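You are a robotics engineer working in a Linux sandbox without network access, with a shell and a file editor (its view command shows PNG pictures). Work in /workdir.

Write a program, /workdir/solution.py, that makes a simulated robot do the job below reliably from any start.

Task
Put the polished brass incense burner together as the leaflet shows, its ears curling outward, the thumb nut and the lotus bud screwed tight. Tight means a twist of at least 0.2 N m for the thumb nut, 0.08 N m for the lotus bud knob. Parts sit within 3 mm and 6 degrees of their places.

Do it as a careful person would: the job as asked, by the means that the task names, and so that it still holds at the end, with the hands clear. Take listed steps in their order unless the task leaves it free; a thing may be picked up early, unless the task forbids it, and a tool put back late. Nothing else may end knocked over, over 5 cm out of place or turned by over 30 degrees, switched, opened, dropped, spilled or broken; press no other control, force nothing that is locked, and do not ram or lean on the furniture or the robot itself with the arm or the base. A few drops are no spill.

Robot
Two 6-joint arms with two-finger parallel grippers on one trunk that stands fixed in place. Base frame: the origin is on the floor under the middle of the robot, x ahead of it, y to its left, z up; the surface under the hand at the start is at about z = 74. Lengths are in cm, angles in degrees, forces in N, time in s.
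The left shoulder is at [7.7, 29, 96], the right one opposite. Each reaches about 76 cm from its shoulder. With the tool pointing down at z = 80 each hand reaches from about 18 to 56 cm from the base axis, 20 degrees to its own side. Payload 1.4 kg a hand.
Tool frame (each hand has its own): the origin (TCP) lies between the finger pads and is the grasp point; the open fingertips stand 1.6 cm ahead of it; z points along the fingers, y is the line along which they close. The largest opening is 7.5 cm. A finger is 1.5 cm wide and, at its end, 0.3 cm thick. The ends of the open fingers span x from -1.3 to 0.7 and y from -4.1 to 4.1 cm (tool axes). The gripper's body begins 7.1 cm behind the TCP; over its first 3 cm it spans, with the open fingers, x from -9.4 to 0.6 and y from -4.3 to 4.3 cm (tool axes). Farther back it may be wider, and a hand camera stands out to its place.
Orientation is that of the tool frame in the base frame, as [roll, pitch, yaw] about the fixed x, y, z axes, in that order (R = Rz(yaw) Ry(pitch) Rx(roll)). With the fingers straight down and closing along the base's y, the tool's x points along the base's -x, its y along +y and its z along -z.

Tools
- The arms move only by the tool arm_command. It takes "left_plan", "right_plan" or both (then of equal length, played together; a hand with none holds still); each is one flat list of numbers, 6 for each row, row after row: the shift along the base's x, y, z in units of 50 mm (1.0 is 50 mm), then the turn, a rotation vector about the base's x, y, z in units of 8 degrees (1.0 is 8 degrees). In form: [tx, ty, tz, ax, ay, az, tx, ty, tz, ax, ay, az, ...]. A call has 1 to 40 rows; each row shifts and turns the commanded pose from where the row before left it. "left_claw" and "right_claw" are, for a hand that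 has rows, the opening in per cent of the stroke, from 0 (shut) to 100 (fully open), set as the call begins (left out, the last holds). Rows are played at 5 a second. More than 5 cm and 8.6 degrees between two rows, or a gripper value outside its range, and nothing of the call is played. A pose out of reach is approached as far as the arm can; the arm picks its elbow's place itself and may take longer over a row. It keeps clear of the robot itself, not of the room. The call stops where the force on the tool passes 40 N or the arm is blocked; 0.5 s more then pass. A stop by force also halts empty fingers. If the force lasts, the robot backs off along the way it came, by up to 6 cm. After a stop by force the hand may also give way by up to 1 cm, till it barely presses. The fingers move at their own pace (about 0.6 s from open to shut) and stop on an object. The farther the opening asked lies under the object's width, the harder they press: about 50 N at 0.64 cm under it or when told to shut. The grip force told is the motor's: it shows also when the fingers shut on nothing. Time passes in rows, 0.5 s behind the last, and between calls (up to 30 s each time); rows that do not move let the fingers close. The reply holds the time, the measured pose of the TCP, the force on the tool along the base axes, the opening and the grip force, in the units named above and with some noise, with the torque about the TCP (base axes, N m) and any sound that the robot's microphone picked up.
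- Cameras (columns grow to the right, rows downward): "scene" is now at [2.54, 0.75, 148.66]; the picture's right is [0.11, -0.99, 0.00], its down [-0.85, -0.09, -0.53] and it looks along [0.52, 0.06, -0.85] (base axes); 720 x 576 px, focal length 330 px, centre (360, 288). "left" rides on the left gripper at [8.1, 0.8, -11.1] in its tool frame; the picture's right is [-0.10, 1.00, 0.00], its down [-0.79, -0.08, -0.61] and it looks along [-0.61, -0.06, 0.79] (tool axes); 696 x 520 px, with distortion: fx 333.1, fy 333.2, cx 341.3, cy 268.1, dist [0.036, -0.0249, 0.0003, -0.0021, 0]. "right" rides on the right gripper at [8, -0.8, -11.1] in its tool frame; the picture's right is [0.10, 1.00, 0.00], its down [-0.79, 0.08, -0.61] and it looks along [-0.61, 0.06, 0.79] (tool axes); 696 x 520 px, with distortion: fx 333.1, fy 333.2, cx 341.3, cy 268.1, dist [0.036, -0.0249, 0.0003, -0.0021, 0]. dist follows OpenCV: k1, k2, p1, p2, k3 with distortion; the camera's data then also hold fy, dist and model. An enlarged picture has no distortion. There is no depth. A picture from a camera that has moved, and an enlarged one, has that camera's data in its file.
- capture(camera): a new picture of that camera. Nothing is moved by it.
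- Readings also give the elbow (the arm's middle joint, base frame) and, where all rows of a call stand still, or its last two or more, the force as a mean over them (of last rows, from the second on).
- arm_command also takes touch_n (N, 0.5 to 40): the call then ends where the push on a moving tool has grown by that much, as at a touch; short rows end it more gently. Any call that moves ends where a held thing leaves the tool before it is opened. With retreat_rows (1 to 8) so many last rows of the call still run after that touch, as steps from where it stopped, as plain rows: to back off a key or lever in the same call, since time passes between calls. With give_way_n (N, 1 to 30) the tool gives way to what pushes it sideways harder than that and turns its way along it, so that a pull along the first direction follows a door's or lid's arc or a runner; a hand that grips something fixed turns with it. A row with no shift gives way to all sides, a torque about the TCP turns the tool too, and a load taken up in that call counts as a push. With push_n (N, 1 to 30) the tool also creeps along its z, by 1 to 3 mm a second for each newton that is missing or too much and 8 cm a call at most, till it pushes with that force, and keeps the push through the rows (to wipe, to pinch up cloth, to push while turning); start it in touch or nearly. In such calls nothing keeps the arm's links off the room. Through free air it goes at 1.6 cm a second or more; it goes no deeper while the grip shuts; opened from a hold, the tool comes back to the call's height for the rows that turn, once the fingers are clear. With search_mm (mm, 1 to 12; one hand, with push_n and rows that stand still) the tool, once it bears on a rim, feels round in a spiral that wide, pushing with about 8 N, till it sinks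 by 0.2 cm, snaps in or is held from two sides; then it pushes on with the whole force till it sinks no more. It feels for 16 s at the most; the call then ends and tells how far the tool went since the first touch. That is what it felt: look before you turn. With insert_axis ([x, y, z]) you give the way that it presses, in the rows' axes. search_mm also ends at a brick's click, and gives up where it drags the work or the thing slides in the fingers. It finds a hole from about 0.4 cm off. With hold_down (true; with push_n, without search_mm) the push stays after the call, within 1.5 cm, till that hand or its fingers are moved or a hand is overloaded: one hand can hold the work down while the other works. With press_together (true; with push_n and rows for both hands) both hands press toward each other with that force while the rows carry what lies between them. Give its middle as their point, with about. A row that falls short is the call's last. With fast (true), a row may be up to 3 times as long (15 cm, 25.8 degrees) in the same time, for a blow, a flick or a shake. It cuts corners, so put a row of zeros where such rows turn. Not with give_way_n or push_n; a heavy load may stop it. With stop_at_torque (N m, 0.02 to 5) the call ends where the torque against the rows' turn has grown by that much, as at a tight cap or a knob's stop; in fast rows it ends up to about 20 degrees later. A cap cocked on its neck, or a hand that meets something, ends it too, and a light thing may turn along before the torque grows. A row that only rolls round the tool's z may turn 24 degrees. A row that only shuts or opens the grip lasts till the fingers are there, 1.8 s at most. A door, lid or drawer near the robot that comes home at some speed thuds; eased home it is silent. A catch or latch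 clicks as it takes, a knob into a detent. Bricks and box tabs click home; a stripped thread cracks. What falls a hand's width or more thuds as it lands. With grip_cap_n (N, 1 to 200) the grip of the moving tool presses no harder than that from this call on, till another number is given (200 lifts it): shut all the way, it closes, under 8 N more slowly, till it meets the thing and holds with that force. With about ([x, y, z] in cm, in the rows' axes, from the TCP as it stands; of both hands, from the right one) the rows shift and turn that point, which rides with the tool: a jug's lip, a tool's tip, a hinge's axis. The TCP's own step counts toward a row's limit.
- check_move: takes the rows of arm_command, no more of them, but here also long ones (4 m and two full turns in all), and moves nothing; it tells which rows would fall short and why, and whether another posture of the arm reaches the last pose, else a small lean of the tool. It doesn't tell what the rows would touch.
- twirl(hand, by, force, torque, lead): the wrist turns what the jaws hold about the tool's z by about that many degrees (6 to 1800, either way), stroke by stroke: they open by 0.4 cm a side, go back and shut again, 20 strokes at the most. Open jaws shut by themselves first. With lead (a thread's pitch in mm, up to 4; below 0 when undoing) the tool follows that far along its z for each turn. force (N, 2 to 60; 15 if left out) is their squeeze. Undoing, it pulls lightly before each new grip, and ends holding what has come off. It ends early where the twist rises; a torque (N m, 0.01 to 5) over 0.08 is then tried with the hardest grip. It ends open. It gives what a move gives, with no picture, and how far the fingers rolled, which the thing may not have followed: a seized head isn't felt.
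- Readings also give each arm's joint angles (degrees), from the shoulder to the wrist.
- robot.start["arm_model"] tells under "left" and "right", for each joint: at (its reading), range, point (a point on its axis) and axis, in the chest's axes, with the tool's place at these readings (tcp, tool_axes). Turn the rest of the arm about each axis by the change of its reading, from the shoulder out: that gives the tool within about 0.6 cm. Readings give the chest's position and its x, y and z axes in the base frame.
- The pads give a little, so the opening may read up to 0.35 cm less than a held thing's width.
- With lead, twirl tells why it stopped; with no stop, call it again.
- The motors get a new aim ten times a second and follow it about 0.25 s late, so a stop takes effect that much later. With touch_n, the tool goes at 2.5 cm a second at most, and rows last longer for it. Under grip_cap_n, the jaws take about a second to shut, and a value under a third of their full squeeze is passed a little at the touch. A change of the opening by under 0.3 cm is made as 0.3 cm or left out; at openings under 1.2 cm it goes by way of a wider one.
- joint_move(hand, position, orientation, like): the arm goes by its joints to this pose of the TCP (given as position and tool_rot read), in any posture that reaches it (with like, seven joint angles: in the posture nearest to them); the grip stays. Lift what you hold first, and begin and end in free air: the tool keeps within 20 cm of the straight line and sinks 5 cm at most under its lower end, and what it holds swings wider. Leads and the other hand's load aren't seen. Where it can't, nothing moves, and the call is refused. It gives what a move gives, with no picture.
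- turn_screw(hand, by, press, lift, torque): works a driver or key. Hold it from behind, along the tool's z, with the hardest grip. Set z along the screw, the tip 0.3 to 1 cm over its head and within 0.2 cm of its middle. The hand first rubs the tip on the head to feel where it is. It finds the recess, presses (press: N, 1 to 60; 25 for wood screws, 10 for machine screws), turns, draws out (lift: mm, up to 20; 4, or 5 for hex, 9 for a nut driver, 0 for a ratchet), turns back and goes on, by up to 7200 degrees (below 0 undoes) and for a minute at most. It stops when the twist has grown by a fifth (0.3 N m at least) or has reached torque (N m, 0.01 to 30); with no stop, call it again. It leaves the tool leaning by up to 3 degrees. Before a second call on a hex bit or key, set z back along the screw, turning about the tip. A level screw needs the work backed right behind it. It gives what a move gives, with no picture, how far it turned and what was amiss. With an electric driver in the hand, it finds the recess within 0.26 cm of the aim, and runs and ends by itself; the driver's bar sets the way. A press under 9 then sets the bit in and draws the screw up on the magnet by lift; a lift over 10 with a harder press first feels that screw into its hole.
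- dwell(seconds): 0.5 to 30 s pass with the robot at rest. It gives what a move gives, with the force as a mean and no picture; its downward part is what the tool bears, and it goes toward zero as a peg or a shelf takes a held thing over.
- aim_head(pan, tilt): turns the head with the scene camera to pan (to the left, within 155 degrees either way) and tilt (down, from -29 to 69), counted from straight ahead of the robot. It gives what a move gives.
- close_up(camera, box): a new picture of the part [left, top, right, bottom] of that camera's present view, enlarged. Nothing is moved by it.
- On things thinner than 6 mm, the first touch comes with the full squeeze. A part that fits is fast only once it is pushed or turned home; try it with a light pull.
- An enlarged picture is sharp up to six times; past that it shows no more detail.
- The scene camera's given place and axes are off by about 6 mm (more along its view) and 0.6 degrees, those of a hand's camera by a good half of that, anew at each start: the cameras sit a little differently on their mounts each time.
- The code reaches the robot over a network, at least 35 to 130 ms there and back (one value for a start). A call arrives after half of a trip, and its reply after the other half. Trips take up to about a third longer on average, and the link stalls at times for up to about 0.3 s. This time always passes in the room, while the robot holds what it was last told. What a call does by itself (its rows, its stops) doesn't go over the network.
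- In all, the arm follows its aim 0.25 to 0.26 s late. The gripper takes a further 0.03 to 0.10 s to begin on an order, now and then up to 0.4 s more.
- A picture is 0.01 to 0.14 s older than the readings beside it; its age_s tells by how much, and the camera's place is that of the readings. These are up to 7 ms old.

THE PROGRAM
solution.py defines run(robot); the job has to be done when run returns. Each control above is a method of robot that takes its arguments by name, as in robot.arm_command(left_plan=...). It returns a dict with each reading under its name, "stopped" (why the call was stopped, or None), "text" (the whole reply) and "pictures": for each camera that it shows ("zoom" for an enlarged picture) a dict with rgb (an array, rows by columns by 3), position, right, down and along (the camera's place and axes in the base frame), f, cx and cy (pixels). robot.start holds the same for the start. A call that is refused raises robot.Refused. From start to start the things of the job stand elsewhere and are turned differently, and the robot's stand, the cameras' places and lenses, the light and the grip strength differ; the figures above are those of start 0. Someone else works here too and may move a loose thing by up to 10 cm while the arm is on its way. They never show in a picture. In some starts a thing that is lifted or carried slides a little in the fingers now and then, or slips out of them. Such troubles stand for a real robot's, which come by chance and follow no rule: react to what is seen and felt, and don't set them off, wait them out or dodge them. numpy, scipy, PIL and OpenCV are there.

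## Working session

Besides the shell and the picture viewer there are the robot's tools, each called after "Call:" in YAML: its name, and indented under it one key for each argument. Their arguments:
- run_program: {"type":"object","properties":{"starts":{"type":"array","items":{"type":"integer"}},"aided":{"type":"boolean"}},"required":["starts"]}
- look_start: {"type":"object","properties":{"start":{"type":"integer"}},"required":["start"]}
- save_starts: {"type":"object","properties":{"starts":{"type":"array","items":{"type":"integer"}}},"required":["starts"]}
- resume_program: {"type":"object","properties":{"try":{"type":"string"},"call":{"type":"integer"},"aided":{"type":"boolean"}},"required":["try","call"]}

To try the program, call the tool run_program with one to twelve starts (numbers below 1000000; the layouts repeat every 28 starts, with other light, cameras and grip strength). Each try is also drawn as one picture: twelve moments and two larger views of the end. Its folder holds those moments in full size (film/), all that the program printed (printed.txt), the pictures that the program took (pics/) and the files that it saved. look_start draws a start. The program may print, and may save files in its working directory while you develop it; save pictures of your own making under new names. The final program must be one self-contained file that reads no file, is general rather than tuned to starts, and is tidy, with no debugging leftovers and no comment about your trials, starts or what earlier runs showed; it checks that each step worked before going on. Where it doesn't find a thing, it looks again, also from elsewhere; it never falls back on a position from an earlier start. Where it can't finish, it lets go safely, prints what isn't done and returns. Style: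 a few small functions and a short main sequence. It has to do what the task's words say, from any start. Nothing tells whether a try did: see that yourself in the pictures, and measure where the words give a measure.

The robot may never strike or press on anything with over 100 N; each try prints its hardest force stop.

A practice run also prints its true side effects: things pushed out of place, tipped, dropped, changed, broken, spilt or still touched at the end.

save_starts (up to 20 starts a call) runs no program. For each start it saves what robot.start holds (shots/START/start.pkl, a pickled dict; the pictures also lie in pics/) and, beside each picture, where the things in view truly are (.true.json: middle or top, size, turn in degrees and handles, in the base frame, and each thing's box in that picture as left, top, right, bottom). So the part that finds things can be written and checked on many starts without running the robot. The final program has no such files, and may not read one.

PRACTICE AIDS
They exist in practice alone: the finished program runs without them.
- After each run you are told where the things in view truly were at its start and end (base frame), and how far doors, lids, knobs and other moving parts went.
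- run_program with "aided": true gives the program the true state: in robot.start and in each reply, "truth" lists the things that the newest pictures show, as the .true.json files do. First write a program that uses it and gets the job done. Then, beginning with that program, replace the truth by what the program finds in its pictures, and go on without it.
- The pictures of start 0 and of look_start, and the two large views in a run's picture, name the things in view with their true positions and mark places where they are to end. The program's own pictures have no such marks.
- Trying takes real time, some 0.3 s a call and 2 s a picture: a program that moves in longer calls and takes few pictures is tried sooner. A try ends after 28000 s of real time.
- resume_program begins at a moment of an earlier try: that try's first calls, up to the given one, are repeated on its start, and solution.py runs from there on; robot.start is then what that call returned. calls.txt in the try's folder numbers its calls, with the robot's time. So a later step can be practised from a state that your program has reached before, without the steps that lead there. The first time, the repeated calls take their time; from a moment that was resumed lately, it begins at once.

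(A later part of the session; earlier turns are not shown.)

```bash
cd /workdir; cat src/f_job.py
```

```text
# The job

WORK = pose([28.3, -8.5, TABLE], turn(Z, 116))  # the plinth's pose at which the hands reach every seat
TRIES = [np.r_[shift * turn(Z, way) @ X, 0, 0, np.radians(yaw)]  # steps from a seat at which a part is let down in turn
         for shift, way, yaw in ((0, 0, 0), (0.04, 0, 0), (0.16, 116, 4), (0.16, 296, -4), (0.16, 26, -4), (0.16, 206, 4))]


def levelled(T, height):
    return pose([*T[:2, 3], height], turn(Z, np.degrees(np.arctan2(T[1, 0], T[0, 0]))))


class Job:
    def __init__(self, robot):
        self.robot, self.parts = robot, burner()
        self.hands = [Hand(robot, side) for side in ("left", "right")]
        self.plinth, self.built, self.holders, self.spots = self.parts[0], [], [], []
        self.placed = None  # once the part in work has been let go on the burner: the hand, and the seat on the part's base

    def other(self, hand):
        return self.hands[hand is self.hands[0]]

    def around(self, *but):
        return [body for body in self.parts + self.holders if body.T is not None and body not in but]

    def obstacles(self, but, *points):
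        return cKDTree(np.concatenate([np.zeros((1, 3)), *points, *[body.cloud() for body in self.around(but)]]))

    def on_burner(self, T):
        return bool(self.built) and T is not None and norm((T - self.plinth.T)[:2, 3]) < 9 and T[2, 3] > TABLE + 1.5

    def seats(self, part):
        """The poses that the part may end in."""
        if part is self.plinth:
            return np.array([WORK])
        taken = [p.T[:3, 3] for p in self.built if p.shape.size == part.shape.size]
        seats = [T @ part.seat for T in spun(part.base.T, ROUND if part.symmetry is ROUND else BOTH)]
        return np.array([T for T in seats if all(norm(T[:3, 3] - p) > 3 for p in taken)])

    def giving(self):
        """The gripper that holds a part out, if one does."""
        return [Body(mesh, hand.pose()) for hand in self.hands if hand.held for mesh in (Mesh(*fingers(hand.gap)), PALM)]

    def plan(self, part, free, regrips=3):
        part.T, tree, seats = evened(part), self.obstacles(part), self.seats(part)
        if self.giving():
            plan = best_grasp(free[0], part, tree, seats, taking_worth(self.other(free[0]), free[0], seats), 0)
        else:
            plan = best_plan(part, self.hands, free, tree, seats, self.spots, regrips)
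        if plan.grasp is None:
            raise Trouble(f"the {part.name} can't be reached")
        dbg('plan', part.name, round(float(plan.merit), 2), plan.hand.side, plan.regrips, 'use', plan.use, *[np.degrees(plan.hand.joints(T)).round().astype(int) for T in (plan.start @ plan.take, plan.goal @ plan.grasp)], plan.goal[:3, 3].round(), plan.goal[:3, 2].round(1))  # dbg
        return plan

    # Moving through the air

    def travel(self, hand, goal):
        """Goes to the goal by the joints, in an arch high enough to clear what stands on the table."""
        other = self.other(hand)
        tree, points = self.obstacles(hand.held, apply(other.pose(), other.cloud(other.gap))), hand.cloud(hand.gap)
        t = np.linspace(0, 1, 21)
        share = np.clip(1.3 * t - 0.15, 0, 1)[:, None]
        level = [hand.tool(q) for q in (1 - share) * hand.angles(hand.pose()) + share * hand.angles(goal)]
        enough = min(2.5, *[0.8 * hand.clearance(tree, points, T) for T in (level[0], goal)])
        paths = []
        for height in (0, 3, 6, 9, 12, 16):
            arch = [raised(T, height * min(1, 5 * s, 5 - 5 * s)) for T, s in zip(level, t)]
            arch = [hand.tool(np.clip(hand.angles(T), *LIMITS)) for T in arch[1:-1]] + [goal]
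            room = min(min(hand.clearance(tree, points, T), apply(T, points)[:, 2].min() - TABLE - 0.5) for T in arch[1:-2])
            paths.append((min(enough, room) - height / 1000, arch))
        dbg('travel', hand.side, goal[:3, 3], np.degrees(hand.joints(goal)).round(), [round(float(p[0]), 1) for p in paths], level=2)  # dbg
        hand.move(max(paths, key=lambda path: path[0])[1], 2.5 if hand.held else 4)

    def park(self, hand, elsewhere=False):
        """Takes the hand out of the head's sight of the table."""
        side = np.sign(hand.base[1])
        T = aimed([16, 56 * side, 102], 68 * side) if elsewhere else aimed([26, 44 * side, 98], 30 * side)
        if norm(difference(hand.pose(), T)[:3]) > 6:
            self.travel(hand, T)

    def lookout(self, hand, lean=45):
        """The hand's pose beside the burner in which its camera looks across at it."""
        side, middle = np.sign(hand.base[1]), (self.plinth.T if self.built else WORK)[:3, 3]
        poses = [about(middle, turn(Z, -side * swing)) @ aimed(middle + [4, 22 * side, 21], -93 * side, lean) for swing in within(30)]
        return poses[np.argmax(np.minimum(hand.ease(np.array(poses)), 0.7) - np.abs(within(30)) / 100)]

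    def watch(self, hand, lean=45):
        T = self.lookout(hand, lean)
        if norm(difference(hand.pose(), T) * [1, 1, 1, 10, 10, 10]) > 4.5:
            self.travel(hand, T)
            hand.grip(7.5)

    # Seeing

    def find_burner(self, view, mask):
        """Finds the burner, as far as it is built, and moves what is on it along."""
        parts = self.built + [part for part in self.parts if part not in self.built and self.placed and self.on_burner(part.T)]
        local = [inv(self.plinth.T) @ part.T for part in parts]
        whole = Mesh(*[apply(T, stack) for T, part in zip(local, self.built) for stack in part.shape.stacks])
        _, found = find(view, mask, Body(whole, self.plinth.T), [(whole, UP, ROUND)])
        if found is not None:
            found = min(spun(levelled(found, TABLE), BOTH), key=lambda T: norm(difference(T, self.plinth.T)))
            dbg('burner', dd(self.plinth.T, found))  # dbg
            for T, part in zip(local, parts):
                part.T = found @ T
        for part in parts:
            mask[silhouette(view, part, 0.5)] = 0

    def survey(self, elsewhere=False):
        """Finds the burner and the loose parts from the head."""
        for hand in self.hands:
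            self.park(hand, elsewhere)
        view = head_view(self.robot)
        mask, self.spots = brass(view), bare_spots(view)
        if self.built:
            self.find_burner(view, mask)
        for holder in self.holders:
            _, holder.T = match(view, mask, holder.mesh, likeliest(view, holder, [holder.T], (), 2.5)[0])
        loose = [part for part in self.parts if part not in self.built]
        for part in sorted(loose, key=lambda p: (-max(p.shape.breadth, 3), p is loose[0])):
            mesh, T = find(view, mask, part, part.rests, part.props)
            if T is not None or not self.on_burner(part.T):
                part.mesh, part.T = mesh, T
        dbg_view('survey', [view], self.around())  # dbg
        dbg('survey', len(self.spots), [(p.name[:6], None if p.T is None else p.middle().round().tolist() + [round(float(p.T[2, 2]), 2)]) for p in self.parts if p not in self.built])  # dbg

    def search(self, part):
        """Looks with each hand's camera for a part that the head doesn't see."""
        for hand in self.hands:
            if part.T is None:
                self.park(self.other(hand))
                self.watch(hand, 20)
                view = hand.picture(apply(WORK, [(0, 0, 0), (-3, -6, 0)]), 15)
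                if self.built:
                    register(view, self.built, [], 3)
                mask = brass(view)
                for body in self.around():
                    mask[silhouette(view, body, 0.6)] = 0
                part.mesh, part.T = find(view, mask, part, part.rests, part.props)
                dbg_view('search', [view], self.around())  # dbg
        if part.T is None:
            raise Trouble(f"the {part.name} is not in sight")

    def look(self, hand, part, radius=3.5):
        """Finds a part in the hand's picture, and gives the view with the pose that it has by the part."""
        view = hand.picture(part.cloud(), radius)
        others = [body for body in self.around(part) + self.giving() if norm(body.middle() - part.middle()) < 14]
        shown = see_loose(view, part, others, radius).share
        dbg_view('look ' + part.name, [view], [part], others)  # dbg
        dbg('look', part.name, round(shown, 2), 'jump', dd(hand.pose(), view.fingers.T), 'part', part.middle(), part.T[:3, 2], part.T[2, 1].round(3), dbg_truth(self, part))  # dbg
        if shown < 0.56:
            raise Trouble(f"the {part.name} is not where it was")
        return view

    def observe(self, hand, part, radius):
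        """Finds the part, held over the burner or standing on it, in the pictures of both hands."""
        helper, before = self.other(hand), hand.pose()
        if hand.held:
            hand.check_grip(part)
            part.T = before @ inv(hand.grasp)
        points = np.concatenate([part.cloud(), part.base.cloud()])
        own = hand.picture(points, radius)
        side = helper.picture(points if part.symmetry is ROUND else np.concatenate([points, self.plinth.cloud()]), radius)
        built = sorted(self.built, key=lambda body: body is not part.base)
        burner = [Body(body.mesh, body.T) for body in built]
        seen = Body(part.mesh, part.T)
        match = locate(own, side, seen, burner, bool(hand.held), radius)
        seen.name = part.name  # dbg
        dbg_view('observe ' + part.name, [own, side], [seen, *burner], [own.fingers])  # dbg
        dbg('observe', match.of_views, match.of_bodies[:2], 'jump', dd(before, own.fingers.T), 'slid', dd(inv(hand.grasp), inv(own.fingers.T) @ seen.T) if hand.held else '')  # dbg
        if match.of_views.min() < 0.52 or match.of_bodies[0] < 0.4:
            raise Trouble(f"the {part.name} is not seen where it should be")
        for body, fitted in zip([part, *built], [seen, *burner]):
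            body.T = fitted.T
        hand.learn(own)
        helper.learn(side)
        if hand.held:
            hand.grasp = inv(part.T) @ hand.pose()

    # Taking and setting down

    def hover(self, plan, part, regrips):
        """Brings the plan's hand over the part, planning anew by what it sees. Gives the last plan."""
        hand = plan.hand
        hand.grip(opening(part))
        for _ in range(4):
            self.travel(hand, vantage(plan, part, self.obstacles(part)))
            hand.learn(self.look(hand, part))
            plan = self.plan(part, [hand], regrips)
            off = difference(hand.pose(), backed(plan.start @ plan.take, 5.5))
            if norm(off[:3]) < 2.5 + ASIDE * edge_on(plan, part) and norm(off[3:]) < 0.25:
                return plan
        raise Trouble(f"the hand doesn't come to rest over the {part.name}")

    def pick(self, part, regrips=3):
        """Grips the part with the free hand that is better placed. Gives the plan."""
        self.search(part)
        plan = self.plan(part, [hand for hand in self.hands if not hand.held], regrips)
        hand = plan.hand
        if not self.giving():
            self.park(self.other(hand))
        plan = self.hover(plan, part, regrips)
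        part.T = plan.start
        hand.reach(backed(part.T @ plan.take, 5.5 if edge_on(plan, part) else 2.5), 0.4)
        if not edge_on(plan, part):
            hand.learn(self.look(hand, part, 1.2))
        take = evened(part) @ plan.take
        hand.reach(backed(take, 0 if plan.use == SEAT else 0.4), 0.2)
        if plan.use != SEAT:
            hand.move([backed(take, -0.6)], gain=0)
        hand.grip(0)
        dbg('grip', part.name, hand.gap, hand.reply[hand.side + '_gripper_force'], dd(take, hand.pose()))  # dbg
        hand.check_grip(part)
        if part.mesh is not part.shape:
            self.holders.append(Body(Mesh(HOLDER), part.T))
        part.mesh = part.shape
        hand.take(part, plan.grasp)
        return plan

    def lift(self, hand, height):
        hand.move(hand.line(raised(hand.pose(), height)), 1)
        dbg('lift', hand.gap, np.degrees(hand.droop - hand.empty_droop))  # dbg
        hand.check_grip(hand.held)

    def release(self, hand):
        """Lets go of a part that has come to rest, and draws back."""
        part, T = hand.held, hand.pose()
        part.T = T @ inv(hand.grasp)
        hand.unload()
        hand.move([T], gain=0)
        hand.grip(part.width + 1.2)
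        hand.move(hand.line(backed(hand.pose(), 5.5)), 1.5)

    def sink(self, hand, seat, depth):
        """Lets the held part straight down till it is depth cm over the seat, or till it catches. Gives its height."""
        above, step = hand.height(seat), np.clip(hand.held.entry / 3, 0.6, 1.2) if depth >= 0 else 1.2
        while True:
            goal = max(above - step, depth - 0.4)
            hand.move(hand.line(raised(seat, goal) @ hand.grasp), 0.25, gain=0)
            above = hand.height(seat)
            dbg('   sink', round(goal, 2), dd(seat, hand.pose() @ inv(hand.grasp)), hand.gap)  # dbg
            if above < depth + 0.1 or above > goal + 0.55 * step:
                return above

    def hand_over(self, giver):
        """Passes the held part to the other hand. Gives that hand's plan."""
        part, hand = giver.held, self.other(giver)
        self.travel(giver, meeting(giver, hand, self.obstacles(part), self.seats(part), self.spots))
        giver.check_grip(part)
        part.T, error = giver.pose() @ inv(giver.grasp), hand.error
        plan = self.pick(part)
        self.release(giver)
        self.park(giver)
        hand.error = error
        return plan

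    def put_down(self, hand, goal):
        """Sets the held part down on the table."""
        part = hand.held
        self.park(self.other(hand))
        self.travel(hand, raised(goal @ hand.grasp, 3))
        self.sink(hand, goal, -3)
        self.release(hand)
        part.T = settled(part, part.T)
        view = self.look(hand, part, 2.5)
        part.T = settled(part, hand.pose() @ inv(view.fingers.T) @ part.T)

    def let_go(self, hand):
        """Leaves the hand empty and drawn back. What it still holds is set down on the table first."""
        part = hand.held
        if part and hand.holds(part) and part.lays:
            self.lift(hand, 2 + part.entry * self.on_burner(hand.pose() @ inv(hand.grasp)))
            self.put_down(hand, nearest_lay_down(hand, self.obstacles(part), self.spots))
        elif part and hand.holds(part):
            self.release(hand)
        elif part or hand.gap < 7:
            if part:
                hand.unload()
            hand.grip(min(7.5, hand.gap + 1.5))
            hand.move(hand.line(backed(hand.pose(), 3)), 1.5, gain=0)

    def fetch(self, part):
        """Gets the part into a hand in a grasp that suits its seat, setting it down and gripping anew on the way if need be."""
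        regrips = 3
        for _ in range(6):
            plan = self.pick(part, regrips)
            self.lift(plan.hand, 4 + part.entry * self.on_burner(part.T))
            if plan.regrips == 0 and plan.use == OFFER:
                plan = self.hand_over(plan.hand)
            if plan.regrips == 0:
                return plan
            self.put_down(plan.hand, plan.goal)
            regrips = plan.regrips - 1
        raise Trouble(f"no grip on the {part.name} suits its seat")

    # Building

    def plinth_miss(self):
        """How far the plinth is from its working place, 10 degrees counting as 1.5 cm."""
        self.search(self.plinth)
        self.plinth.T = min(spun(levelled(self.plinth.T, TABLE), BOTH), key=lambda T: norm(difference(T, WORK)))
        return norm(difference(self.plinth.T, WORK) * [1, 1, 0, 0, 0, 9])

    def drag(self, hand, goal):
        """Takes the tool to the goal, aiming beyond it by as much as its load holds it back."""
        lag = np.zeros(3)
        for _ in range(3):
            hand.move(hand.line(pose(lag) @ goal), 1.2, gain=0)
            lag = np.clip(lag + 0.7 * (goal - hand.pose())[:3, 3] * [1, 1, 0], -3, 3)
        dbg('drag', dd(goal, hand.pose()), lag)  # dbg

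    def bring_plinth(self):
        """Slides the plinth to where both hands reach over it, bearing most of its weight."""
        for allowed in (1.5, 2.2, 2.8):
            if self.plinth_miss() < allowed:
                return
            hand, start = self.pick(self.plinth).hand, self.plinth.T
            for T in (pose([WORK[0, 3], *start[1:3, 3]], start[:3, :3]), WORK):
                self.drag(hand, T @ hand.grasp)
            self.release(hand)
            self.survey()
        if self.plinth_miss() > 3:
            raise Trouble("the plinth doesn't get to where the hands reach over it")

    def align(self, hand, seat):
        """Brings the held part just over its seat."""
        part = hand.held
        goal = raised(seat, part.entry + 0.7)
        for _ in range(4):
            hand.reach(goal @ hand.grasp, 0.15)
            self.observe(hand, part, 1.2)
            miss = difference(part.T, goal)
            dbg('   miss', miss[:3], np.degrees(miss[3:]))  # dbg
            if norm(miss[:3]) < 0.4 and norm(miss[3:]) < 0.04:
                return
        raise Trouble(f"the {part.name} doesn't stay over its place")

    def feel_in(self, hand, seat):
        """Lets the held part down into its seat, or onto the start of its thread. Where it catches, it is rubbed round
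        lightly, then lifted a little and tried beside."""
        part, depth, above = hand.held, THREAD * (hand.held.twist > 0), hand.held.entry - 0.15
        for T in (nudged(seat, step) for step in TRIES):
            hand.reach(raised(T, above + 0.35) @ hand.grasp, 0.1)
            above = self.sink(hand, T, depth)
            if above > depth + 0.12:
                hand.rub(raised(T, above) @ hand.grasp)
                dbg('   rub', dd(seat, hand.pose() @ inv(hand.grasp)))  # dbg
                self.sink(hand, T, depth)
            self.observe(hand, part, 0.8)
            dbg('   seated', dd(seat, part.T), dbg_truth(self, part))  # dbg
            above = hand.height(seat)
            if norm((part.T - seat)[:2, 3]) > 0.6:
                break
            if above < depth + min(0.35, (part.entry - depth) / 2):
                return
        raise Trouble(f"the {part.name} doesn't go in")

    def sweep(self, hand, part, seat):
        """Turns the hand over the seat to learn what keeps it on the thread's axis through a stroke.
        Gives the joint aims for an angle of the stroke, a height over the seat and a push."""
        stations, extra = (STROKE, STROKE / 2, 0), []
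        for angle in stations:
            T = raised(spun(seat, [-angle])[0], part.entry + 1.5)
            hand.move([T @ hand.grasp])
            self.observe(hand, part, 1.5)
            extra.append(hand.aim_for(T @ hand.grasp) - hand.angles(T @ hand.grasp))
        grasp, extra = hand.grasp, np.polyfit(stations, extra, 2)

        def aim(angle, height, press=0):
            T = raised(spun(seat, [-angle])[0], height) @ grasp
            return hand.angles(T) + np.polyval(extra, angle) + hand.bearing(T, apply(inv(grasp), 0 * Z), -press)
        return aim

    def stroke(self, hand, part, aim, height, degrees, twist):
        """Grips, presses and turns. Gives how far it turned before the twist stopped it."""
        press = part.press if height < THREAD / 2 else LIGHT
        hand.play([aim(0, height)] * 4, gap=0)
        hand.check_grip(part)
        hand.play([aim(0, height, share * press) for share in (0.4, 0.8, 1)])
        angles = np.linspace(0, degrees, int(degrees / 7.2) + 1)
        if hand.play([aim(angle, height, press) for angle in angles], stop_at_torque=twist):
            degrees = min(degrees - 1, degrees - np.degrees(aim(degrees, height) - hand.aim)[5])
        dbg('   stroke', round(height, 2), round(degrees), hand.reply[hand.side + '_ft_force'], hand.reply[hand.side + '_torque'], hand.gap, dbg_truth(self, part))  # dbg
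        hand.play([aim(degrees, height)] * 2)
        return degrees

    def swing_back(self, hand, part, aim, height, degrees):
        """Lets go after a stroke and turns back, over the part."""
        hand.play([aim(degrees, height + up) for up in (0, 0, 0, 0.9, 1.8)], gap=part.width + 1.2)
        hand.play([aim(angle, height + 1.8) for angle in np.linspace(degrees, 0, int(abs(degrees) / 18) + 2)], fast=True)

    def screw(self, hand, part, seat, aim):
        """Turns the part down its thread till its twist stops two strokes running, then gives it a firm last turn."""
        stops, height = 0, max(0, (part.T - seat)[2, 3])
        for count in range(1, 25):
            if not hand.holds(part):
                hand.settle([aim(0, height + up) for up in (1.8, 1.2, 0.6, 0)])
            degrees = self.stroke(hand, part, aim, height, *((45, 1.5 * part.twist) if stops == 2 else (STROKE, part.twist)))
            self.swing_back(hand, part, aim, height, degrees)
            height = max(0, height - PITCH * degrees / 360)
            part.T = raised(seat, height)
            if stops == 2:
                return hand.move(hand.line(backed(hand.pose(), 3.5)), 1.5)
            stops = stops + 1 if degrees < (60 if stops else STROKE) else 0
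            if count % 7 == 0:
                self.observe(hand, part, 1)
                height = max(0, (part.T - seat)[2, 3])
                dbg('   height', dd(seat, part.T))  # dbg
                if height > THREAD - 0.15:
                    raise Trouble(f"the {part.name} doesn't go down its thread")
        raise Trouble(f"the {part.name} doesn't get tight")

    def confirm(self, hand, part, seat):
        """Checks that the part, let go, sits in its seat."""
        self.observe(hand, part, 1.5)
        miss, self.placed = difference(seat, part.T), None
        dbg('   confirm', dd(seat, part.T), dbg_truth(self, part))  # dbg
        if norm(miss[:2]) > 0.6 or miss[2] > 0.3 or norm(miss[3:5]) > 0.12:
            raise Trouble(f"the {part.name} doesn't sit in its place")
        part.T = levelled(part.T, part.T[2, 3])

    def approach(self, hand, part, seat):
        self.travel(hand, raised(seat, part.entry + 2.5) @ hand.grasp)
        self.watch(self.other(hand))
        self.observe(hand, part, 4)

    def insert(self, hand, part, seat):
        """Puts the held part in its seat, or on the start of its thread. Gives the aims for its strokes."""
        for tries_left in (2, 1, 0):
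            try:
                self.approach(hand, part, seat)
                aim = self.sweep(hand, part, seat) if part.twist else None
                self.align(hand, seat)
                self.feel_in(hand, seat)
                return aim
            except Trouble as trouble:
                dbg('AGAIN', trouble)  # dbg
                if not (tries_left and hand.holds(part)):
                    raise trouble
                self.lift(hand, max(1, part.entry + 2 - hand.height(seat)))

    def install(self, part):
        plan = self.fetch(part)
        hand, seat = plan.hand, plan.goal
        aim = self.insert(hand, part, seat)
        self.placed = hand, inv(part.base.T) @ seat
        if part.twist:
            hand.unload()
            self.screw(hand, part, seat, aim)
        else:
            self.release(hand)
        self.confirm(hand, part, seat)

    def resume(self, part):
        """Goes on with a part that has been let go on the burner. If one like it lies on the table, that is taken next."""
        placed = hand, _ = self.placed
        seat = part.base.T @ placed[1]
        if not self.on_burner(part.T):
            self.placed, part.mesh, part.T = None, part.shape, seat
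        hand.grip(opening(part))
        self.approach(hand, part, seat)
        if part.twist and norm((part.T - seat)[:3, 3]) < THREAD + 0.1:
            self.placed = placed
            self.screw(hand, part, seat, self.sweep(hand, part, seat))
        self.confirm(hand, part, seat)
```

```bash
cd /workdir; cat src/g_run.py src/x_dbg.py src/c_parts.py tools/exp7.py tools/main_dev.py; cat tools/summ.sh
```

```text
def build(job, part):
    """Puts one part in its place, with a fresh look and a new try after each step that fails. Tells whether it worked."""
    for attempt in range(12):
        try:
            if attempt:
                for hand in sorted(job.hands, key=lambda hand: hand.held is not None):
                    job.let_go(hand)
                job.survey(elsewhere=attempt % 3 == 2)
            if part is job.plinth:
                job.bring_plinth()
            elif job.placed:
                job.resume(part)
            else:
                job.install(part)
            job.built.append(part)
            checkpoint(job, part.name.replace(' ', '_'))  # dbg
            return True
        except Trouble as trouble:
            print(f"Trying again: {trouble}.")
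            dbg('TROUBLE', trouble)  # dbg
    return False


def clear_hands(job):
    for hand in job.hands:
        for step in (job.let_go, job.park):
            try:
                step(hand)
            except Trouble as trouble:
                print(f"While drawing back, {trouble}.")


def run(robot):
    job = Job(robot)
    job.survey()
    for hand in job.hands:
        hand.calibrate()
    checkpoint(job, 'survey')  # dbg
    for part in job.parts:
        if not build(job, part):
            break
    clear_hands(job)
    undone = [part.name for part in job.parts if part not in job.built]
    print("Not in place: " + ", ".join(undone) + "." if undone else "The incense burner is put together.")


import time as _time, pickle as _pickle
np.set_printoptions(suppress=True, linewidth=220, precision=2)
_N = [0]; _LOG = open('log.txt', 'w'); _T0 = _time.time(); _CALLS = [0]
def dd(A, B):
    d = difference(A, B); return np.r_[d[:3], np.degrees(d[3:])]
def dbg(*a, level=1):
    print(f'[{_CALLS[0]} {_time.time()-_T0:.0f}s]', *a, file=_LOG, flush=True) if level == 1 else print('      .', *a, file=_LOG, flush=True)
def dbg_reply(hand):
    r = hand.reply
    odd = [k for k in r if not k.startswith(('left', 'right', 'chest', 'head')) and k not in ('stopped', 'text', 'time_s', 'truth', 'pictures')]
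    if odd or r['stopped']: dbg('REPLY', r['stopped'], [(k, r[k]) for k in odd])
def dbg_view(tag, views, bodies, others=()):
    ims = []
    for view in views:
        im = view.rgb.astype(np.uint8); o = [*bodies, *others] + ([view.fingers] if hasattr(view, 'fingers') else [])
        for b in bodies:
            P, D = visible(view, b, o, 400)
            if len(P) < 1: continue
            for p, _, oo, ss in zip(*nearest_edges(view, b, P, D, 2.5)):
                cv2.circle(im, tuple(np.round(p * 16).astype(int).tolist()), 14, (0, 255, 255) if abs(oo) < 1.5 and ss > .3 else (255, 0, 255), -1, cv2.LINE_AA, 4)
        ims.append(im[::-1, ::-1] if hasattr(view, 'fingers') else im)
    _N[0] += 1; name = f"d{_N[0]:03d}_{tag.replace(' ', '_')}"
    h = min(len(i) for i in ims); cv2.imwrite(name + '.jpg', np.hstack([i[:h] for i in ims])[..., ::-1], [1, 88])
    _pickle.dump(dict(call=_CALLS[0], views=[(v.T, v.read, v.f, v.centre, v.call, (v.fingers.T, v.gap) if hasattr(v, 'fingers') else None) for v in views], bodies=[(getattr(b, 'name', None) or _NAMES.get(len(b.mesh.faces), ''), b.T) for b in bodies]), open(name + '.pkl', 'wb'))
class _Counted:
    def __init__(s, r): s._r = r
    def __getattr__(s, k):
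        f = getattr(s._r, k)
        if k in ('start', 'Refused'): return f
        def g(**a):
            _CALLS[0] += 1; return f(**a)
        return g
_vi = View.__init__
def _view_init(s, p): _vi(s, p); s.call = _CALLS[0]
View.__init__ = _view_init
def checkpoint(job, name):
    st = dict(call=_CALLS[0], built=[p.name for p in job.built], parts=[(p.T, [r[0] for r in p.rests].index(p.mesh) if p.mesh is not p.shape else -1) for p in job.parts], holders=[b.T for b in job.holders], spots=job.spots,
              hands=[{k: (v.name if isinstance(v, Part) else v) for k, v in h.__dict__.items() if k not in ('robot', 'reply', 'lens')} for h in job.hands],
              lens=[{k: (v if k != 'rgb' else v.shape) for k, v in h.lens.items()} for h in job.hands])
    _pickle.dump(st, open(f'ck_{name}.pkl', 'wb')); dbg('CHECKPOINT', name, 'call', _CALLS[0])
def restore(robot, st):
    job = Job.__new__(Job); job.robot, job.parts = robot, burner(); by = {p.name: p for p in job.parts}; job.plinth = job.parts[0]; job.placed = None; _CALLS[0] = st['call']
    for p, (T, h) in zip(job.parts, st['parts']):
        p.T = T; p.mesh = p.shape if h < 0 else p.rests[h][0]
    job.built = [by[n] for n in st['built']]; job.holders = [Body(Mesh(HOLDER), T) for T in st['holders']]; job.spots = st['spots']; job.hands = []
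    for d, lens in zip(st['hands'], st['lens']):
        h = Hand.__new__(Hand); h.__dict__.update(d); h.robot = robot; h.lens = {**lens, 'rgb': np.zeros(lens['rgb'])}; h.held = by.get(h.held); job.hands.append(h)
    return job
_NAMES = {len(p.shape.faces): p.name for p in burner()}
def dbg_truth(job, part):
    if 'truth' not in job.robot.start: return ''
    t = job.robot.capture(camera='right')['truth']; f = lambda n: min([x for x in t if n in x['name']], key=lambda x: norm(x['centre'] - part.middle()), default=None)
    return [x and (x['centre'], x['tilt'], x['yaw']) for x in (f(part.name.split()[-1]), f(part.base.name))]


# The parts. Each one's frame has its origin in the middle of its foot and z upward, as it sits in the burner.

TABLE = 74.0
PAD = 0.7  # how far ahead of the TCP the fingers hold
LIGHT = 4  # N, the push that lets a thread take


def mouth(x, y, z, at=0.0):
    return box(x, y, z, z + 0.005, at)[1:]


def stud(r, z0, z1):
    return lathe([(0, z0), (r, z0), (r, z1 - 0.1), (r - 0.08, z1), (0, z1)], 16)


def turned(profile):
    return lathe([(0, profile[0][1]), *profile, (0, profile[-1][1])])


def spun(T, angles):
    """T turned about its own z by each of the angles."""
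    return [T @ pose(rotation=turn(Z, angle)) for angle in angles]


def grasps(pads, leans):
    """Tool poses that close along the y of one of the pads' frames, leaning from its z by each of the angles."""
    return [T @ pose(rotation=turn(Y, angle) @ DOWN) @ pose(-PAD * Z) for T in pads for angle in leans]


def within(degrees, of=0):
    return range(of - degrees, of + degrees + 1, 5)


def resting(mesh, rotation, yaws):
    """Poses in which the shape, turned so, rests on z = 0 with its middle over the origin."""
    points = mesh.faces.reshape(-1, 3) @ rotation.T
    T = pose(-np.r_[(rotation @ mesh.middle)[:2], points[:, 2].min()], rotation)
    return [pose(rotation=turn(Z, yaw)) @ T for yaw in yaws]


class Part(Body):
    """weight: N. width: across the grip. holds: grasps for its seat, offers: those that hold it out to the other hand, and
    carries: others; each is the tool's pose, or a pair of that as the fingers close and as they then hold. symmetry: the turns
    about its z that leave it alike. rests: the ways it stands or lies, as (shape, rotation, yaws), and props: other ways it
    may be found. lays: the rotations it can be set down in. seat: its pose on its base, and entry: how far above that it
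    meets the base. twist (N m) and press (N): what screws it tight."""

    def __init__(self, name, shape, weight, width, holds, symmetry, rests, lays, base=None, seat=None, entry=0, twist=0, press=0,
                 offers=(), carries=(), props=()):
        super().__init__(shape)
        self.name, self.shape, self.weight, self.width = name, shape, weight, width
        self.takes, self.grasps = np.stack([np.broadcast_to(hold, (2, 4, 4)) for hold in (*holds, *offers, *carries)], axis=1)
        self.uses = np.repeat([SEAT, OFFER, CARRY], [len(holds), len(offers), len(carries)])
        self.thinnest = min(width, np.ptp(shape.cloud[:, 1]))
        self.symmetry, self.rests, self.props, self.lays = symmetry, rests, props, lays
        self.base, self.seat, self.entry, self.twist, self.press = base, seat, entry, twist, press
        self.flat = self.thinnest < width


SEAT, OFFER, CARRY = range(3)
ROUND, HALF, BOTH, ANY = range(0, 360, 15), range(0, 180, 15), (0, 180), (0,)
UP, LEANING, LYING, SLUMPED, OVER = (turn(Y, angle) for angle in (0, 8, 87, 98.5, 180))
FINGER = np.array([[(x1, y1, z), (x0, y1, z), (x0, y0, z), (x1, y0, z)] for z, x0, x1, y0, y1 in (
    (-5.7, -9.0, 0.52, 0.37, 2.6), (-3.27, -4.82, 0.55, 0.2, 1.6), (-1.57, -3.12, 0.62, 0.06, 0.78),
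    (-0.07, -1.91, 0.56, 0, 0.5), (1.45, -0.58, 0.54, 0, 0.27))])
HOLDER = apply(pose(rotation=turn(Y, -3)), box(2.54, 2.32, 0, 1.8))


def fingers(gap):
    finger = FINGER + gap / 2 * Y
    return [capped(finger), capped(finger[:, ::-1] * [1, -1, 1])]


def make_plinth():
    """Held by its post."""
    shape = Mesh(box(13.95, 9.87, 0, 1.3), box(11.48, 7.61, 1.3, 2.02), box(1.18, 0.62, 2.02, 8.05), stud(0.29, 8.05, 10.04))
    return Part("plinth", shape, 14, 0.9, grasps(spun(pose(5.5 * Z), range(0, 360, 90)), within(40)), ANY, [(shape, UP, HALF)], [])


def make_stem(plinth):
    """Held by its upper flange."""
    shape = Mesh(turned([(2.69, 0), (2.69, 0.4), (1.48, 0.97), (1.32, 1.5), (1.735, 1.5), (1.735, 2.67), (1.3, 2.67), (1.56, 3.23),
                         (2.09, 3.69), (2.1, 4)]), mouth(1.27, 0.77, 4))
    rests = [(shape, UP, HALF), (shape, SLUMPED, ROUND), (shape, OVER, ANY)]
    return Part("stem", shape, 3.6, 4.2, grasps(spun(pose(3.75 * Z), range(0, 360, 30)), within(135)), BOTH, rests, [UP, SLUMPED],
                plinth, pose(2.07 * Z), 7.97)


def make_bowl(plinth):
    """Held by its rim. Far away, the fingers may meet the rim askew, and the bowl rights itself in them."""
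    profile = [(2.2, 0), (3.58, 0.5), (4.59, 1.08), (5.21, 1.75), (5.73, 2.35), (5.9, 2.95), (5.86, 3.55), (5.57, 4.15), (4.96, 4.73),
               (4.64, 5.12), (4.75, 6.6), (4.37, 6.6), (4.45, 5.18), (5.2, 4.1), (5.45, 3.1), (5, 2), (3.9, 1.2), (1.33, 0.9), (1.33, 2.48)]
    shape = Mesh(turned(profile), mouth(1.2, 0.72, 2.48), *[box(1.8, 1.17, 2.57, 4.75, x) for x in (-6.5, 6.5)],
                 *[mouth(1.08, 0.62, 4.75, x) for x in (-6.7, 6.7)])
    rim = [[T for around in spun(pose(), HALF) for T in spun(around @ pose([0, 4.5, 6.3], turn(X, -skew)), BOTH)] for skew in (0, 18, 33)]
    holds = [pair for askew in rim for pair in zip(grasps(askew, within(50)), grasps(rim[0], within(50)))]
    return Part("bowl", shape, 9, 0.5, holds, BOTH, [(shape, UP, HALF)], [UP], plinth, pose(6.05 * Z), 4.0,
                props=[(shape, turn(turn(Z, way) @ X, 18), HALF) for way in range(0, 360, 60)])


def make_nut(bowl):
    """Held by its knurled head."""
    shape = Mesh(turned([(0.78, 0), (0.78, 1.46), (1.36, 1.46), (1.345, 2.86), (0.8, 2.94)]))
    holds = grasps(spun(pose(2.5 * Z), BOTH), within(120)) + grasps(spun(pose(1.8 * Z), BOTH), within(55, 180))
    rests = [(shape, UP, ANY), (shape, LYING, ROUND), (shape, OVER, ANY)]
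    return Part("thumb nut", shape, 1, 2.8, holds, ROUND, rests, [LEANING, LYING, turn(Y, 112)],
                bowl, pose(2.45 * Z), 1.45, 0.26, LIGHT)


def pinches(x, z, run):
    """The ways in which the fingertips pinch a flat thing, from all round its run at that place. Each is the tool's pose as
    the fingers close, and once the thing has righted itself in them."""
    def tool(roll, way, lean):
        tips = pose([x, 0, z], turn(Y, run) @ turn(Z, roll) @ turn(X, 90) @ turn(Z, way)) @ pose(-0.28 * Z, turn(Y, lean) @ DOWN)
        return tips @ pose([0.55 * np.clip(lean / 26, -1, 1), 0, -1.45])

    return [(tool(roll, way, lean), tool(90 * round(roll / 90), way, lean))
            for roll, way, lean in product(range(0, 360, 30), (90, 270), range(-39, 27, 13))]


def make_ear(name, bowl):
    """Held at its curl, by the back and the underside, which are parallel. Where it lies, one hand pinches its tang and
    holds it out to the other. The other pinches only take it to where it lies handier."""
    back = [(-0.41, 0), (-0.47, 1.94), (-0.7, 2.09), (-0.71, 3.55), (-0.05, 5.47), (0.32, 5.98), (1.51, 6.99), (1.95, 7.07),
            (2.72, 6.89), (3.06, 6.61), (3.22, 5.89)]
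    under = [(0.38, 0), (0.38, 1.95), (0.72, 2.1), (0.8, 3.39), (1.21, 4.59), (1.5, 4.99), (2.05, 5.4), (2.29, 5.4),
             (2.67, 5.21), (2.95, 5.34), (3.18, 5.58)]
    plate = capped([[(a, 0.275, b), (c, 0.275, d), (c, -0.275, d), (a, -0.275, b)] for (a, b), (c, d) in zip(under, back)])
    shape, flat, on_edge = Mesh(plate), [turn(X, 90), turn(X, -90)], [turn(Y, -110), turn(Y, 63)]
    curl, tang = pose([2.2, 0, 6.15], turn(Y, 49)), pinches(-0.03, 1.1, 0)
    rests = [(Mesh(plate, HOLDER), turn(Y, 3), ROUND), *[(shape, rotation, ROUND) for rotation in flat + on_edge]]
    props = [(shape, turn(Y, rise) @ turn(X, roll) @ on_edge[0], ROUND)
             for rise in (0, -15, 15, -30, -45, 30, -60) for roll in range(0, 360, 20)]
    return Part(name, shape, 0.5, 2.1, grasps(spun(curl, (90, 270)), within(45)), ANY, rests,
                flat + [turn(X, 25) @ rotation for rotation in on_edge], bowl, pose([6.72, 0, 2.97]), 1.8, props=props,
                offers=[(take, grasp) for take, grasp in tang if grasp[:3, 2] @ curl[:3, 2] > -0.2],
                carries=tang + pinches(0.25, 4.1, 18) + pinches(2.1, 6.1, 49) + pinches(1.96, 6.3, 76))


def make_lid(bowl):
    """Held by its boss."""
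    shape = Mesh(turned([(4.26, 0), (4.26, 0.7), (4.87, 0.7), (4.88, 0.96), (4.36, 1.11), (4.19, 1.7), (4.03, 2.1), (3.78, 2.4),
                         (3.22, 2.7), (2.38, 3.0), (1.62, 3.3), (1.3, 3.44), (1.27, 4.78)]), stud(0.25, 4.78, 5.67))
    return Part("lid", shape, 3.3, 2.6, grasps([pose(4.45 * Z)], within(45)), ROUND, [(shape, UP, ANY)], [UP], bowl, pose(5.9 * Z), 0.7)


def make_bud(lid):
    """Held by its belly, and pressed hard while it is tightened, or the lid would turn along."""
    shape = Mesh(turned([(1.09, 0), (1.09, 0.3), (0.73, 0.68), (1.18, 1.22), (1.32, 1.5), (1.35, 2), (1.33, 2.41), (1.17, 2.69),
                         (0.91, 3.1), (0.63, 3.48), (0.02, 4.01)]))
    rests = [(shape, UP, ANY), (shape, LYING, ROUND)]
    return Part("lotus bud", shape, 1.1, 2.7, grasps(spun(pose(2.05 * Z), BOTH), within(135)), ROUND, rests, [LEANING, LYING],
                lid, pose(4.78 * Z), 0.9, 0.12, 14, props=[(shape, turn(Y, 122), ROUND)])


def burner():
    """The parts, in the order of the leaflet."""
    plinth = make_plinth()
    bowl = make_bowl(plinth)
    lid = make_lid(bowl)
    return [plinth, make_stem(plinth), bowl, make_nut(bowl), make_ear("first ear", bowl), make_ear("second ear", bowl), lid, make_bud(lid)]
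def run(robot):
    robot = _Counted(robot)
    job = restore(robot, STATE); _CALLS[0]=324
    for h in job.hands:
        h.note(robot.start); h.aim=h.angles(h.read)+h.droop
    ear=job.parts[5]; home=ear.T; job.holders.append(Body(Mesh(HOLDER),ear.T)); ear.mesh=ear.shape
    rng=np.random.default_rng(SEED)
    for k in range(7):
        for attempt in range(5):
            try:
                for h in sorted(job.hands,key=lambda h:h.held is not None): job.let_go(h)
                job.survey(attempt%3==2); checkpoint(job,f'at{_CALLS[0]}')
                hand=job.fetch(ear).hand; dbg('FETCHED',k,attempt); break
            except Trouble as t: dbg('TROUBLE',t)
        else: return
        if k==6: return
        while True:
            T=pose([rng.uniform(-6,0),rng.uniform(-5,3),rng.uniform(3,8)])@about(home[:3,3],turn(Z,rng.uniform(-50,50))@turn(X,rng.uniform(-15,15)))@home
            if hand.ease(T@hand.grasp)>0.2: break
        job.travel(hand,T@hand.grasp); ear.T=T; hand.unload(); hand.grip(7.4)
SEED=1
_run = run
def run(robot):
    robot = _Counted(robot)
    if not STATE: return _run(robot)
    job = restore(robot, STATE)
    for part in job.parts:
        if part not in job.built and not build(job, part): break
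    clear_hands(job)
# summ.sh RUN : short digest of each start's log
for d in /workdir/runs/$1_start*; do echo "== $d $(tail -1 $d/printed.txt)"; grep -E 'CHECKPOINT|TROUBLE' $d/log.txt | sed -E 's/^\[([0-9]+) [0-9]+s\] CHECKPOINT ([a-z_]+).*/\2@\1/; s/^\[([0-9]+) [0-9]+s\] TROUBLE (.{0,60}).*/<<\1 \2>>/' | tr '\n' ' '; echo; done
```

```bash
cd /workdir; cat tools/tear4.py; echo ------; cat tools/tear2.py; echo -----; cat tools/ck.py tools/ed.py; cat src/a_geo.py
```

```text
import sys; sys.path.insert(0,'/workdir/tools')
from tplan import *
builtins.dbg=lambda *a,level=1: None
for n,which in ((11,4),):
    job=mkjob(n,which); p=job.parts[which]; job.holders.append(Body(Mesh(HOLDER),p.T)); p.mesh=p.shape
    job.spots=[s for s in job.spots if s[0]<37]
    for g in [job.hands[int(sys.argv[1])]]:
        h=job.other(g); ok=[]
        for grasp in np.unique(p.grasps[p.uses==OFFER].round(4)+0,axis=0):
            g.take(p,grasp); g.gap=0.8; g.read=job.lookout(g); s=f'{g.side} z {grasp[:3,2].round(1)} x {grasp[:3,0].round(1)}'
            try:
                g.read=meeting(g,h,job.obstacles(p),job.seats(p),job.spots); p.T=g.read@inv(g.grasp)
                plan=job.plan(p,[h]); T=p.T@plan.take
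                d=min(norm(g.forearm(g.read)[:,None]-h.forearm(T),axis=2).ravel())
                if plan.merit<.6 or d<20: print(s,round(float(plan.merit),2),g.read[:3,3],round(d))
                else: ok.append((round(float(plan.merit),1),int(g.read[1,3])))
            except Trouble as e: print(s,e)
        print(ok)
------
import sys; sys.path.insert(0,'/workdir/tools')
from tplan import *
builtins.dbg=lambda *a,level=1: print(*a[1:],end=' ') if a[0]=='meeting' else None
rng=np.random.default_rng(int(sys.argv[1]))
for k in range(int(sys.argv[2])):
    n=rng.integers(12); which=4+rng.integers(2); job=mkjob(n,which); p=job.parts[which]; job.holders.append(Body(Mesh(HOLDER),p.T)); p.mesh=p.shape
    r=rng.choice([1,2,1,2,3,4,*rng.integers(5,131,4)]); 
    for _ in range(50):
        xy=p.T[:2,3]+[rng.uniform(-12,0),rng.uniform(-5,5)]
        T=pose([*xy,74.8])@resting(p.shape,[*p.rests,*p.props][r][1],[rng.uniform(0,360)])[0]
        if job.obstacles(p).query(apply(T,p.shape.cloud))[0].min()>0.5: break
    p.T=T; print(n,which,'rest',r,p.middle().round(),end=': '); t=time.time(); most=3
    for _ in range(4):
        try:
            plan=job.plan(p,job.hands,most)
            print(plan.hand.side,plan.regrips,round(plan.merit,2),'use',plan.use,'tilt',round(np.degrees(np.arccos(min(1,-(plan.start@plan.take)[2,2])))),end=' | ')
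            if plan.regrips==0 and plan.use==OFFER:
                g=plan.hand; h=job.other(g); g.take(p,plan.grasp); g.gap=0.8
                g.read=meeting(g,h,job.obstacles(p),job.seats(p),job.spots); p.T=g.read@inv(g.grasp)
                plan=job.plan(p,[h],0); print('->',plan.regrips,round(plan.merit,2),np.degrees(h.joints(plan.start@plan.take)).round(),end=' ')
        except Trouble as e: print(e,end=''); break
        if plan.regrips==0: break
        p.T=settled(p,plan.goal); most=plan.regrips-1
    print(f'{time.time()-t:.0f}s')
-----
import sys; sys.path.insert(0,'/workdir/tools')
from tplan import *
import pickle as _pickle
_CALLS=[0]; src=open('/workdir/src/x_dbg.py').read(); exec(src[src.index('def restore'):src.index('_NAMES = ')])
def ck(name): return restore(None,pickle.load(open(f'/workdir/runs/{name}.pkl','rb')))
def sub(f,a,b):
    s=open('/workdir/src/'+f).read(); assert s.count(a)==1,(f,a,s.count(a)); open('/workdir/src/'+f,'w').write(s.replace(a,b))
def between(f,a,b,new):
    s=open('/workdir/src/'+f).read(); i=s.index(a); j=s.index(b,i) if b else len(s); open('/workdir/src/'+f,'w').write(s[:i]+new+s[j:])
"""Puts the brass incense burner together with two soft arms and their cameras.

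Every part is known by its shape. Its pose comes from matching the shape's edges to pictures, first of the head camera
and then of the hand cameras, which also tell where the hands truly are. Lengths are in cm, poses are 4 x 4 matrices.
"""
from collections import namedtuple
from itertools import chain, product

import cv2
import numpy as np
from scipy.spatial import cKDTree
from scipy.spatial.transform import Rotation as Rot

X, Y, Z = np.eye(3)
DOWN = np.diag([-1.0, 1.0, -1.0])


def pose(place=(0, 0, 0), rotation=np.eye(3)):
    T = np.eye(4)
    T[:3, :3], T[:3, 3] = rotation, place
    return T


def turn(axis, degrees):
    return Rot.from_rotvec(unit(axis) * np.radians(degrees)).as_matrix()


def unit(v):
    return v / (np.linalg.norm(v, axis=-1, keepdims=True) + 1e-12)


def apply(T, points):
    return np.asarray(points, float) @ T[:3, :3].T + T[:3, 3]


def nudged(T, step):
    """T shifted by step[:3] and turned about its own origin by the rotation vector step[3:] (radians)."""
    return pose(T[:3, 3] + step[:3], Rot.from_rotvec(step[3:]).as_matrix() @ T[:3, :3])


def difference(A, B):
    """The step that takes pose A to pose B."""
    return np.r_[B[:3, 3] - A[:3, 3], Rot.from_matrix(B[:3, :3] @ A[:3, :3].T).as_rotvec()]


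def about(point, rotation):
    return pose(point, rotation) @ pose(-point)


def raised(T, height):
    return pose(height * Z) @ T


def backed(T, distance):
    return T @ pose(-distance * Z)


inv = np.linalg.inv
norm = np.linalg.norm
```

```bash
cd /workdir; ls runs | tail -20 | tr '\n' ' '; echo; head -c 600 runs/037_start14/calls.txt; echo; grep -l -i 'out of reach' runs/0{37,41,42,43,44,45}*/*.txt; grep -h -i -o '.\{0,60\}out of reach.\{0,250\}' runs/04[45]*/*.txt | head -8; cat tools/exp6.py
```

```text
033_start0 034_start0 035_start0 036_start0 037_start14 037_start15 037_start16 037_start17 037_start18 037_start19 037_start20 037_start21 038_start16 039_start16 040_start16 041_start0 042_start16 043_start16 044_start0 045_start0 
1 6.0 s arm_command
2 10.4 s arm_command
3 11.5 s aim_head
4 11.5 s capture
5 11.6 s close_up
6 11.7 s close_up
7 11.8 s close_up
8 11.8 s close_up
9 24.7 s close_up
10 24.8 s close_up
11 26.7 s arm_command
12 33.6 s arm_command
13 33.6 s close_up
14 37.9 s arm_command
15 38.0 s close_up
16 41.7 s arm_command
17 43.4 s arm_command
18 51.0 s arm_command
19 55.4 s arm_command
20 59.6 s arm_command
21 64.2 s arm_command
22 67.8 s arm_command
23 71.4 s arm_command
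24 75.0 s arm_command
25 76.7 s arm_command
26 80.7 s arm_command
27 88.4 s arm_command
28 89.5 s aim_head
29 89.5 s capture
30 89.6 s 
runs/045_start0/printed.txt
left hand out of reach, approached as far as the arm can: row 2 (row 2: the arm would meet the other arm; short by 1.6 cm and 4.0 degrees)
left hand out of reach, approached as far as the arm can: row 6 (row 6: joint 4 at its end (1 is at the shoulder); short by 1.9 cm and 4.0 degrees)
left hand out of reach, approached as far as the arm can: row 2 (row 2: joint 4 at its end (1 is at the shoulder); short by 2.4 cm and 2.0 degrees)
left hand out of reach, approached as far as the arm can: row 1 (row 1: joint 4 at its end (1 is at the shoulder); short by 1.0 cm and 1.0 degrees)
ipper_force', 'left_joint angles', 'left_elbow', 'left hand out of reach, approached as far as the arm can', 'right_position', 'right_tool_rot', 'right_ft_force', 'right_torque', 'right_finger_gap', 'right_gripper_force', 'right_joint angles', 'right_elbow', "left joints allow a turn about the tool's z of", 'chest positi
import re
def run(robot):
    robot = _Counted(robot)
    job = Job(robot); L, R = job.hands
    for p in job.parts: p.T=None
    def say(tag):
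        r=L.reply; print(tag, r['time_s'], r['stopped'], dd(L.tool(L.aim), L.read), '|', re.sub(r'(left|right|chest|head)[ _][a-z_ ,]+: [-\d.,\[\] ]+;?','',r['text'])[:500])
    home=L.read
    job.travel(R, aimed([32, -5, 98], 40, 0))
    L.settle(L.paced(L.line(aimed([32, -12, 98], -60, 20)), 4)); say('into')
    L.settle(L.paced(L.line(home), 4)); say('back')
    L.settle(L.paced(L.line(aimed([72, 30, 98], 0, 0)), 4)); say('far')
    L.settle(L.paced(L.line(home), 4)); say('back')
    print([k for k in L.reply]); return
    r = robot.joint_move(hand='left', position=[30,20,98], orientation=[180,0,180]); L.note(r); L.aim=L.angles(aimed([30,20,98],0)); say('joint')
    L.settle(L.paced(L.line(home), 4)); say('back')
```

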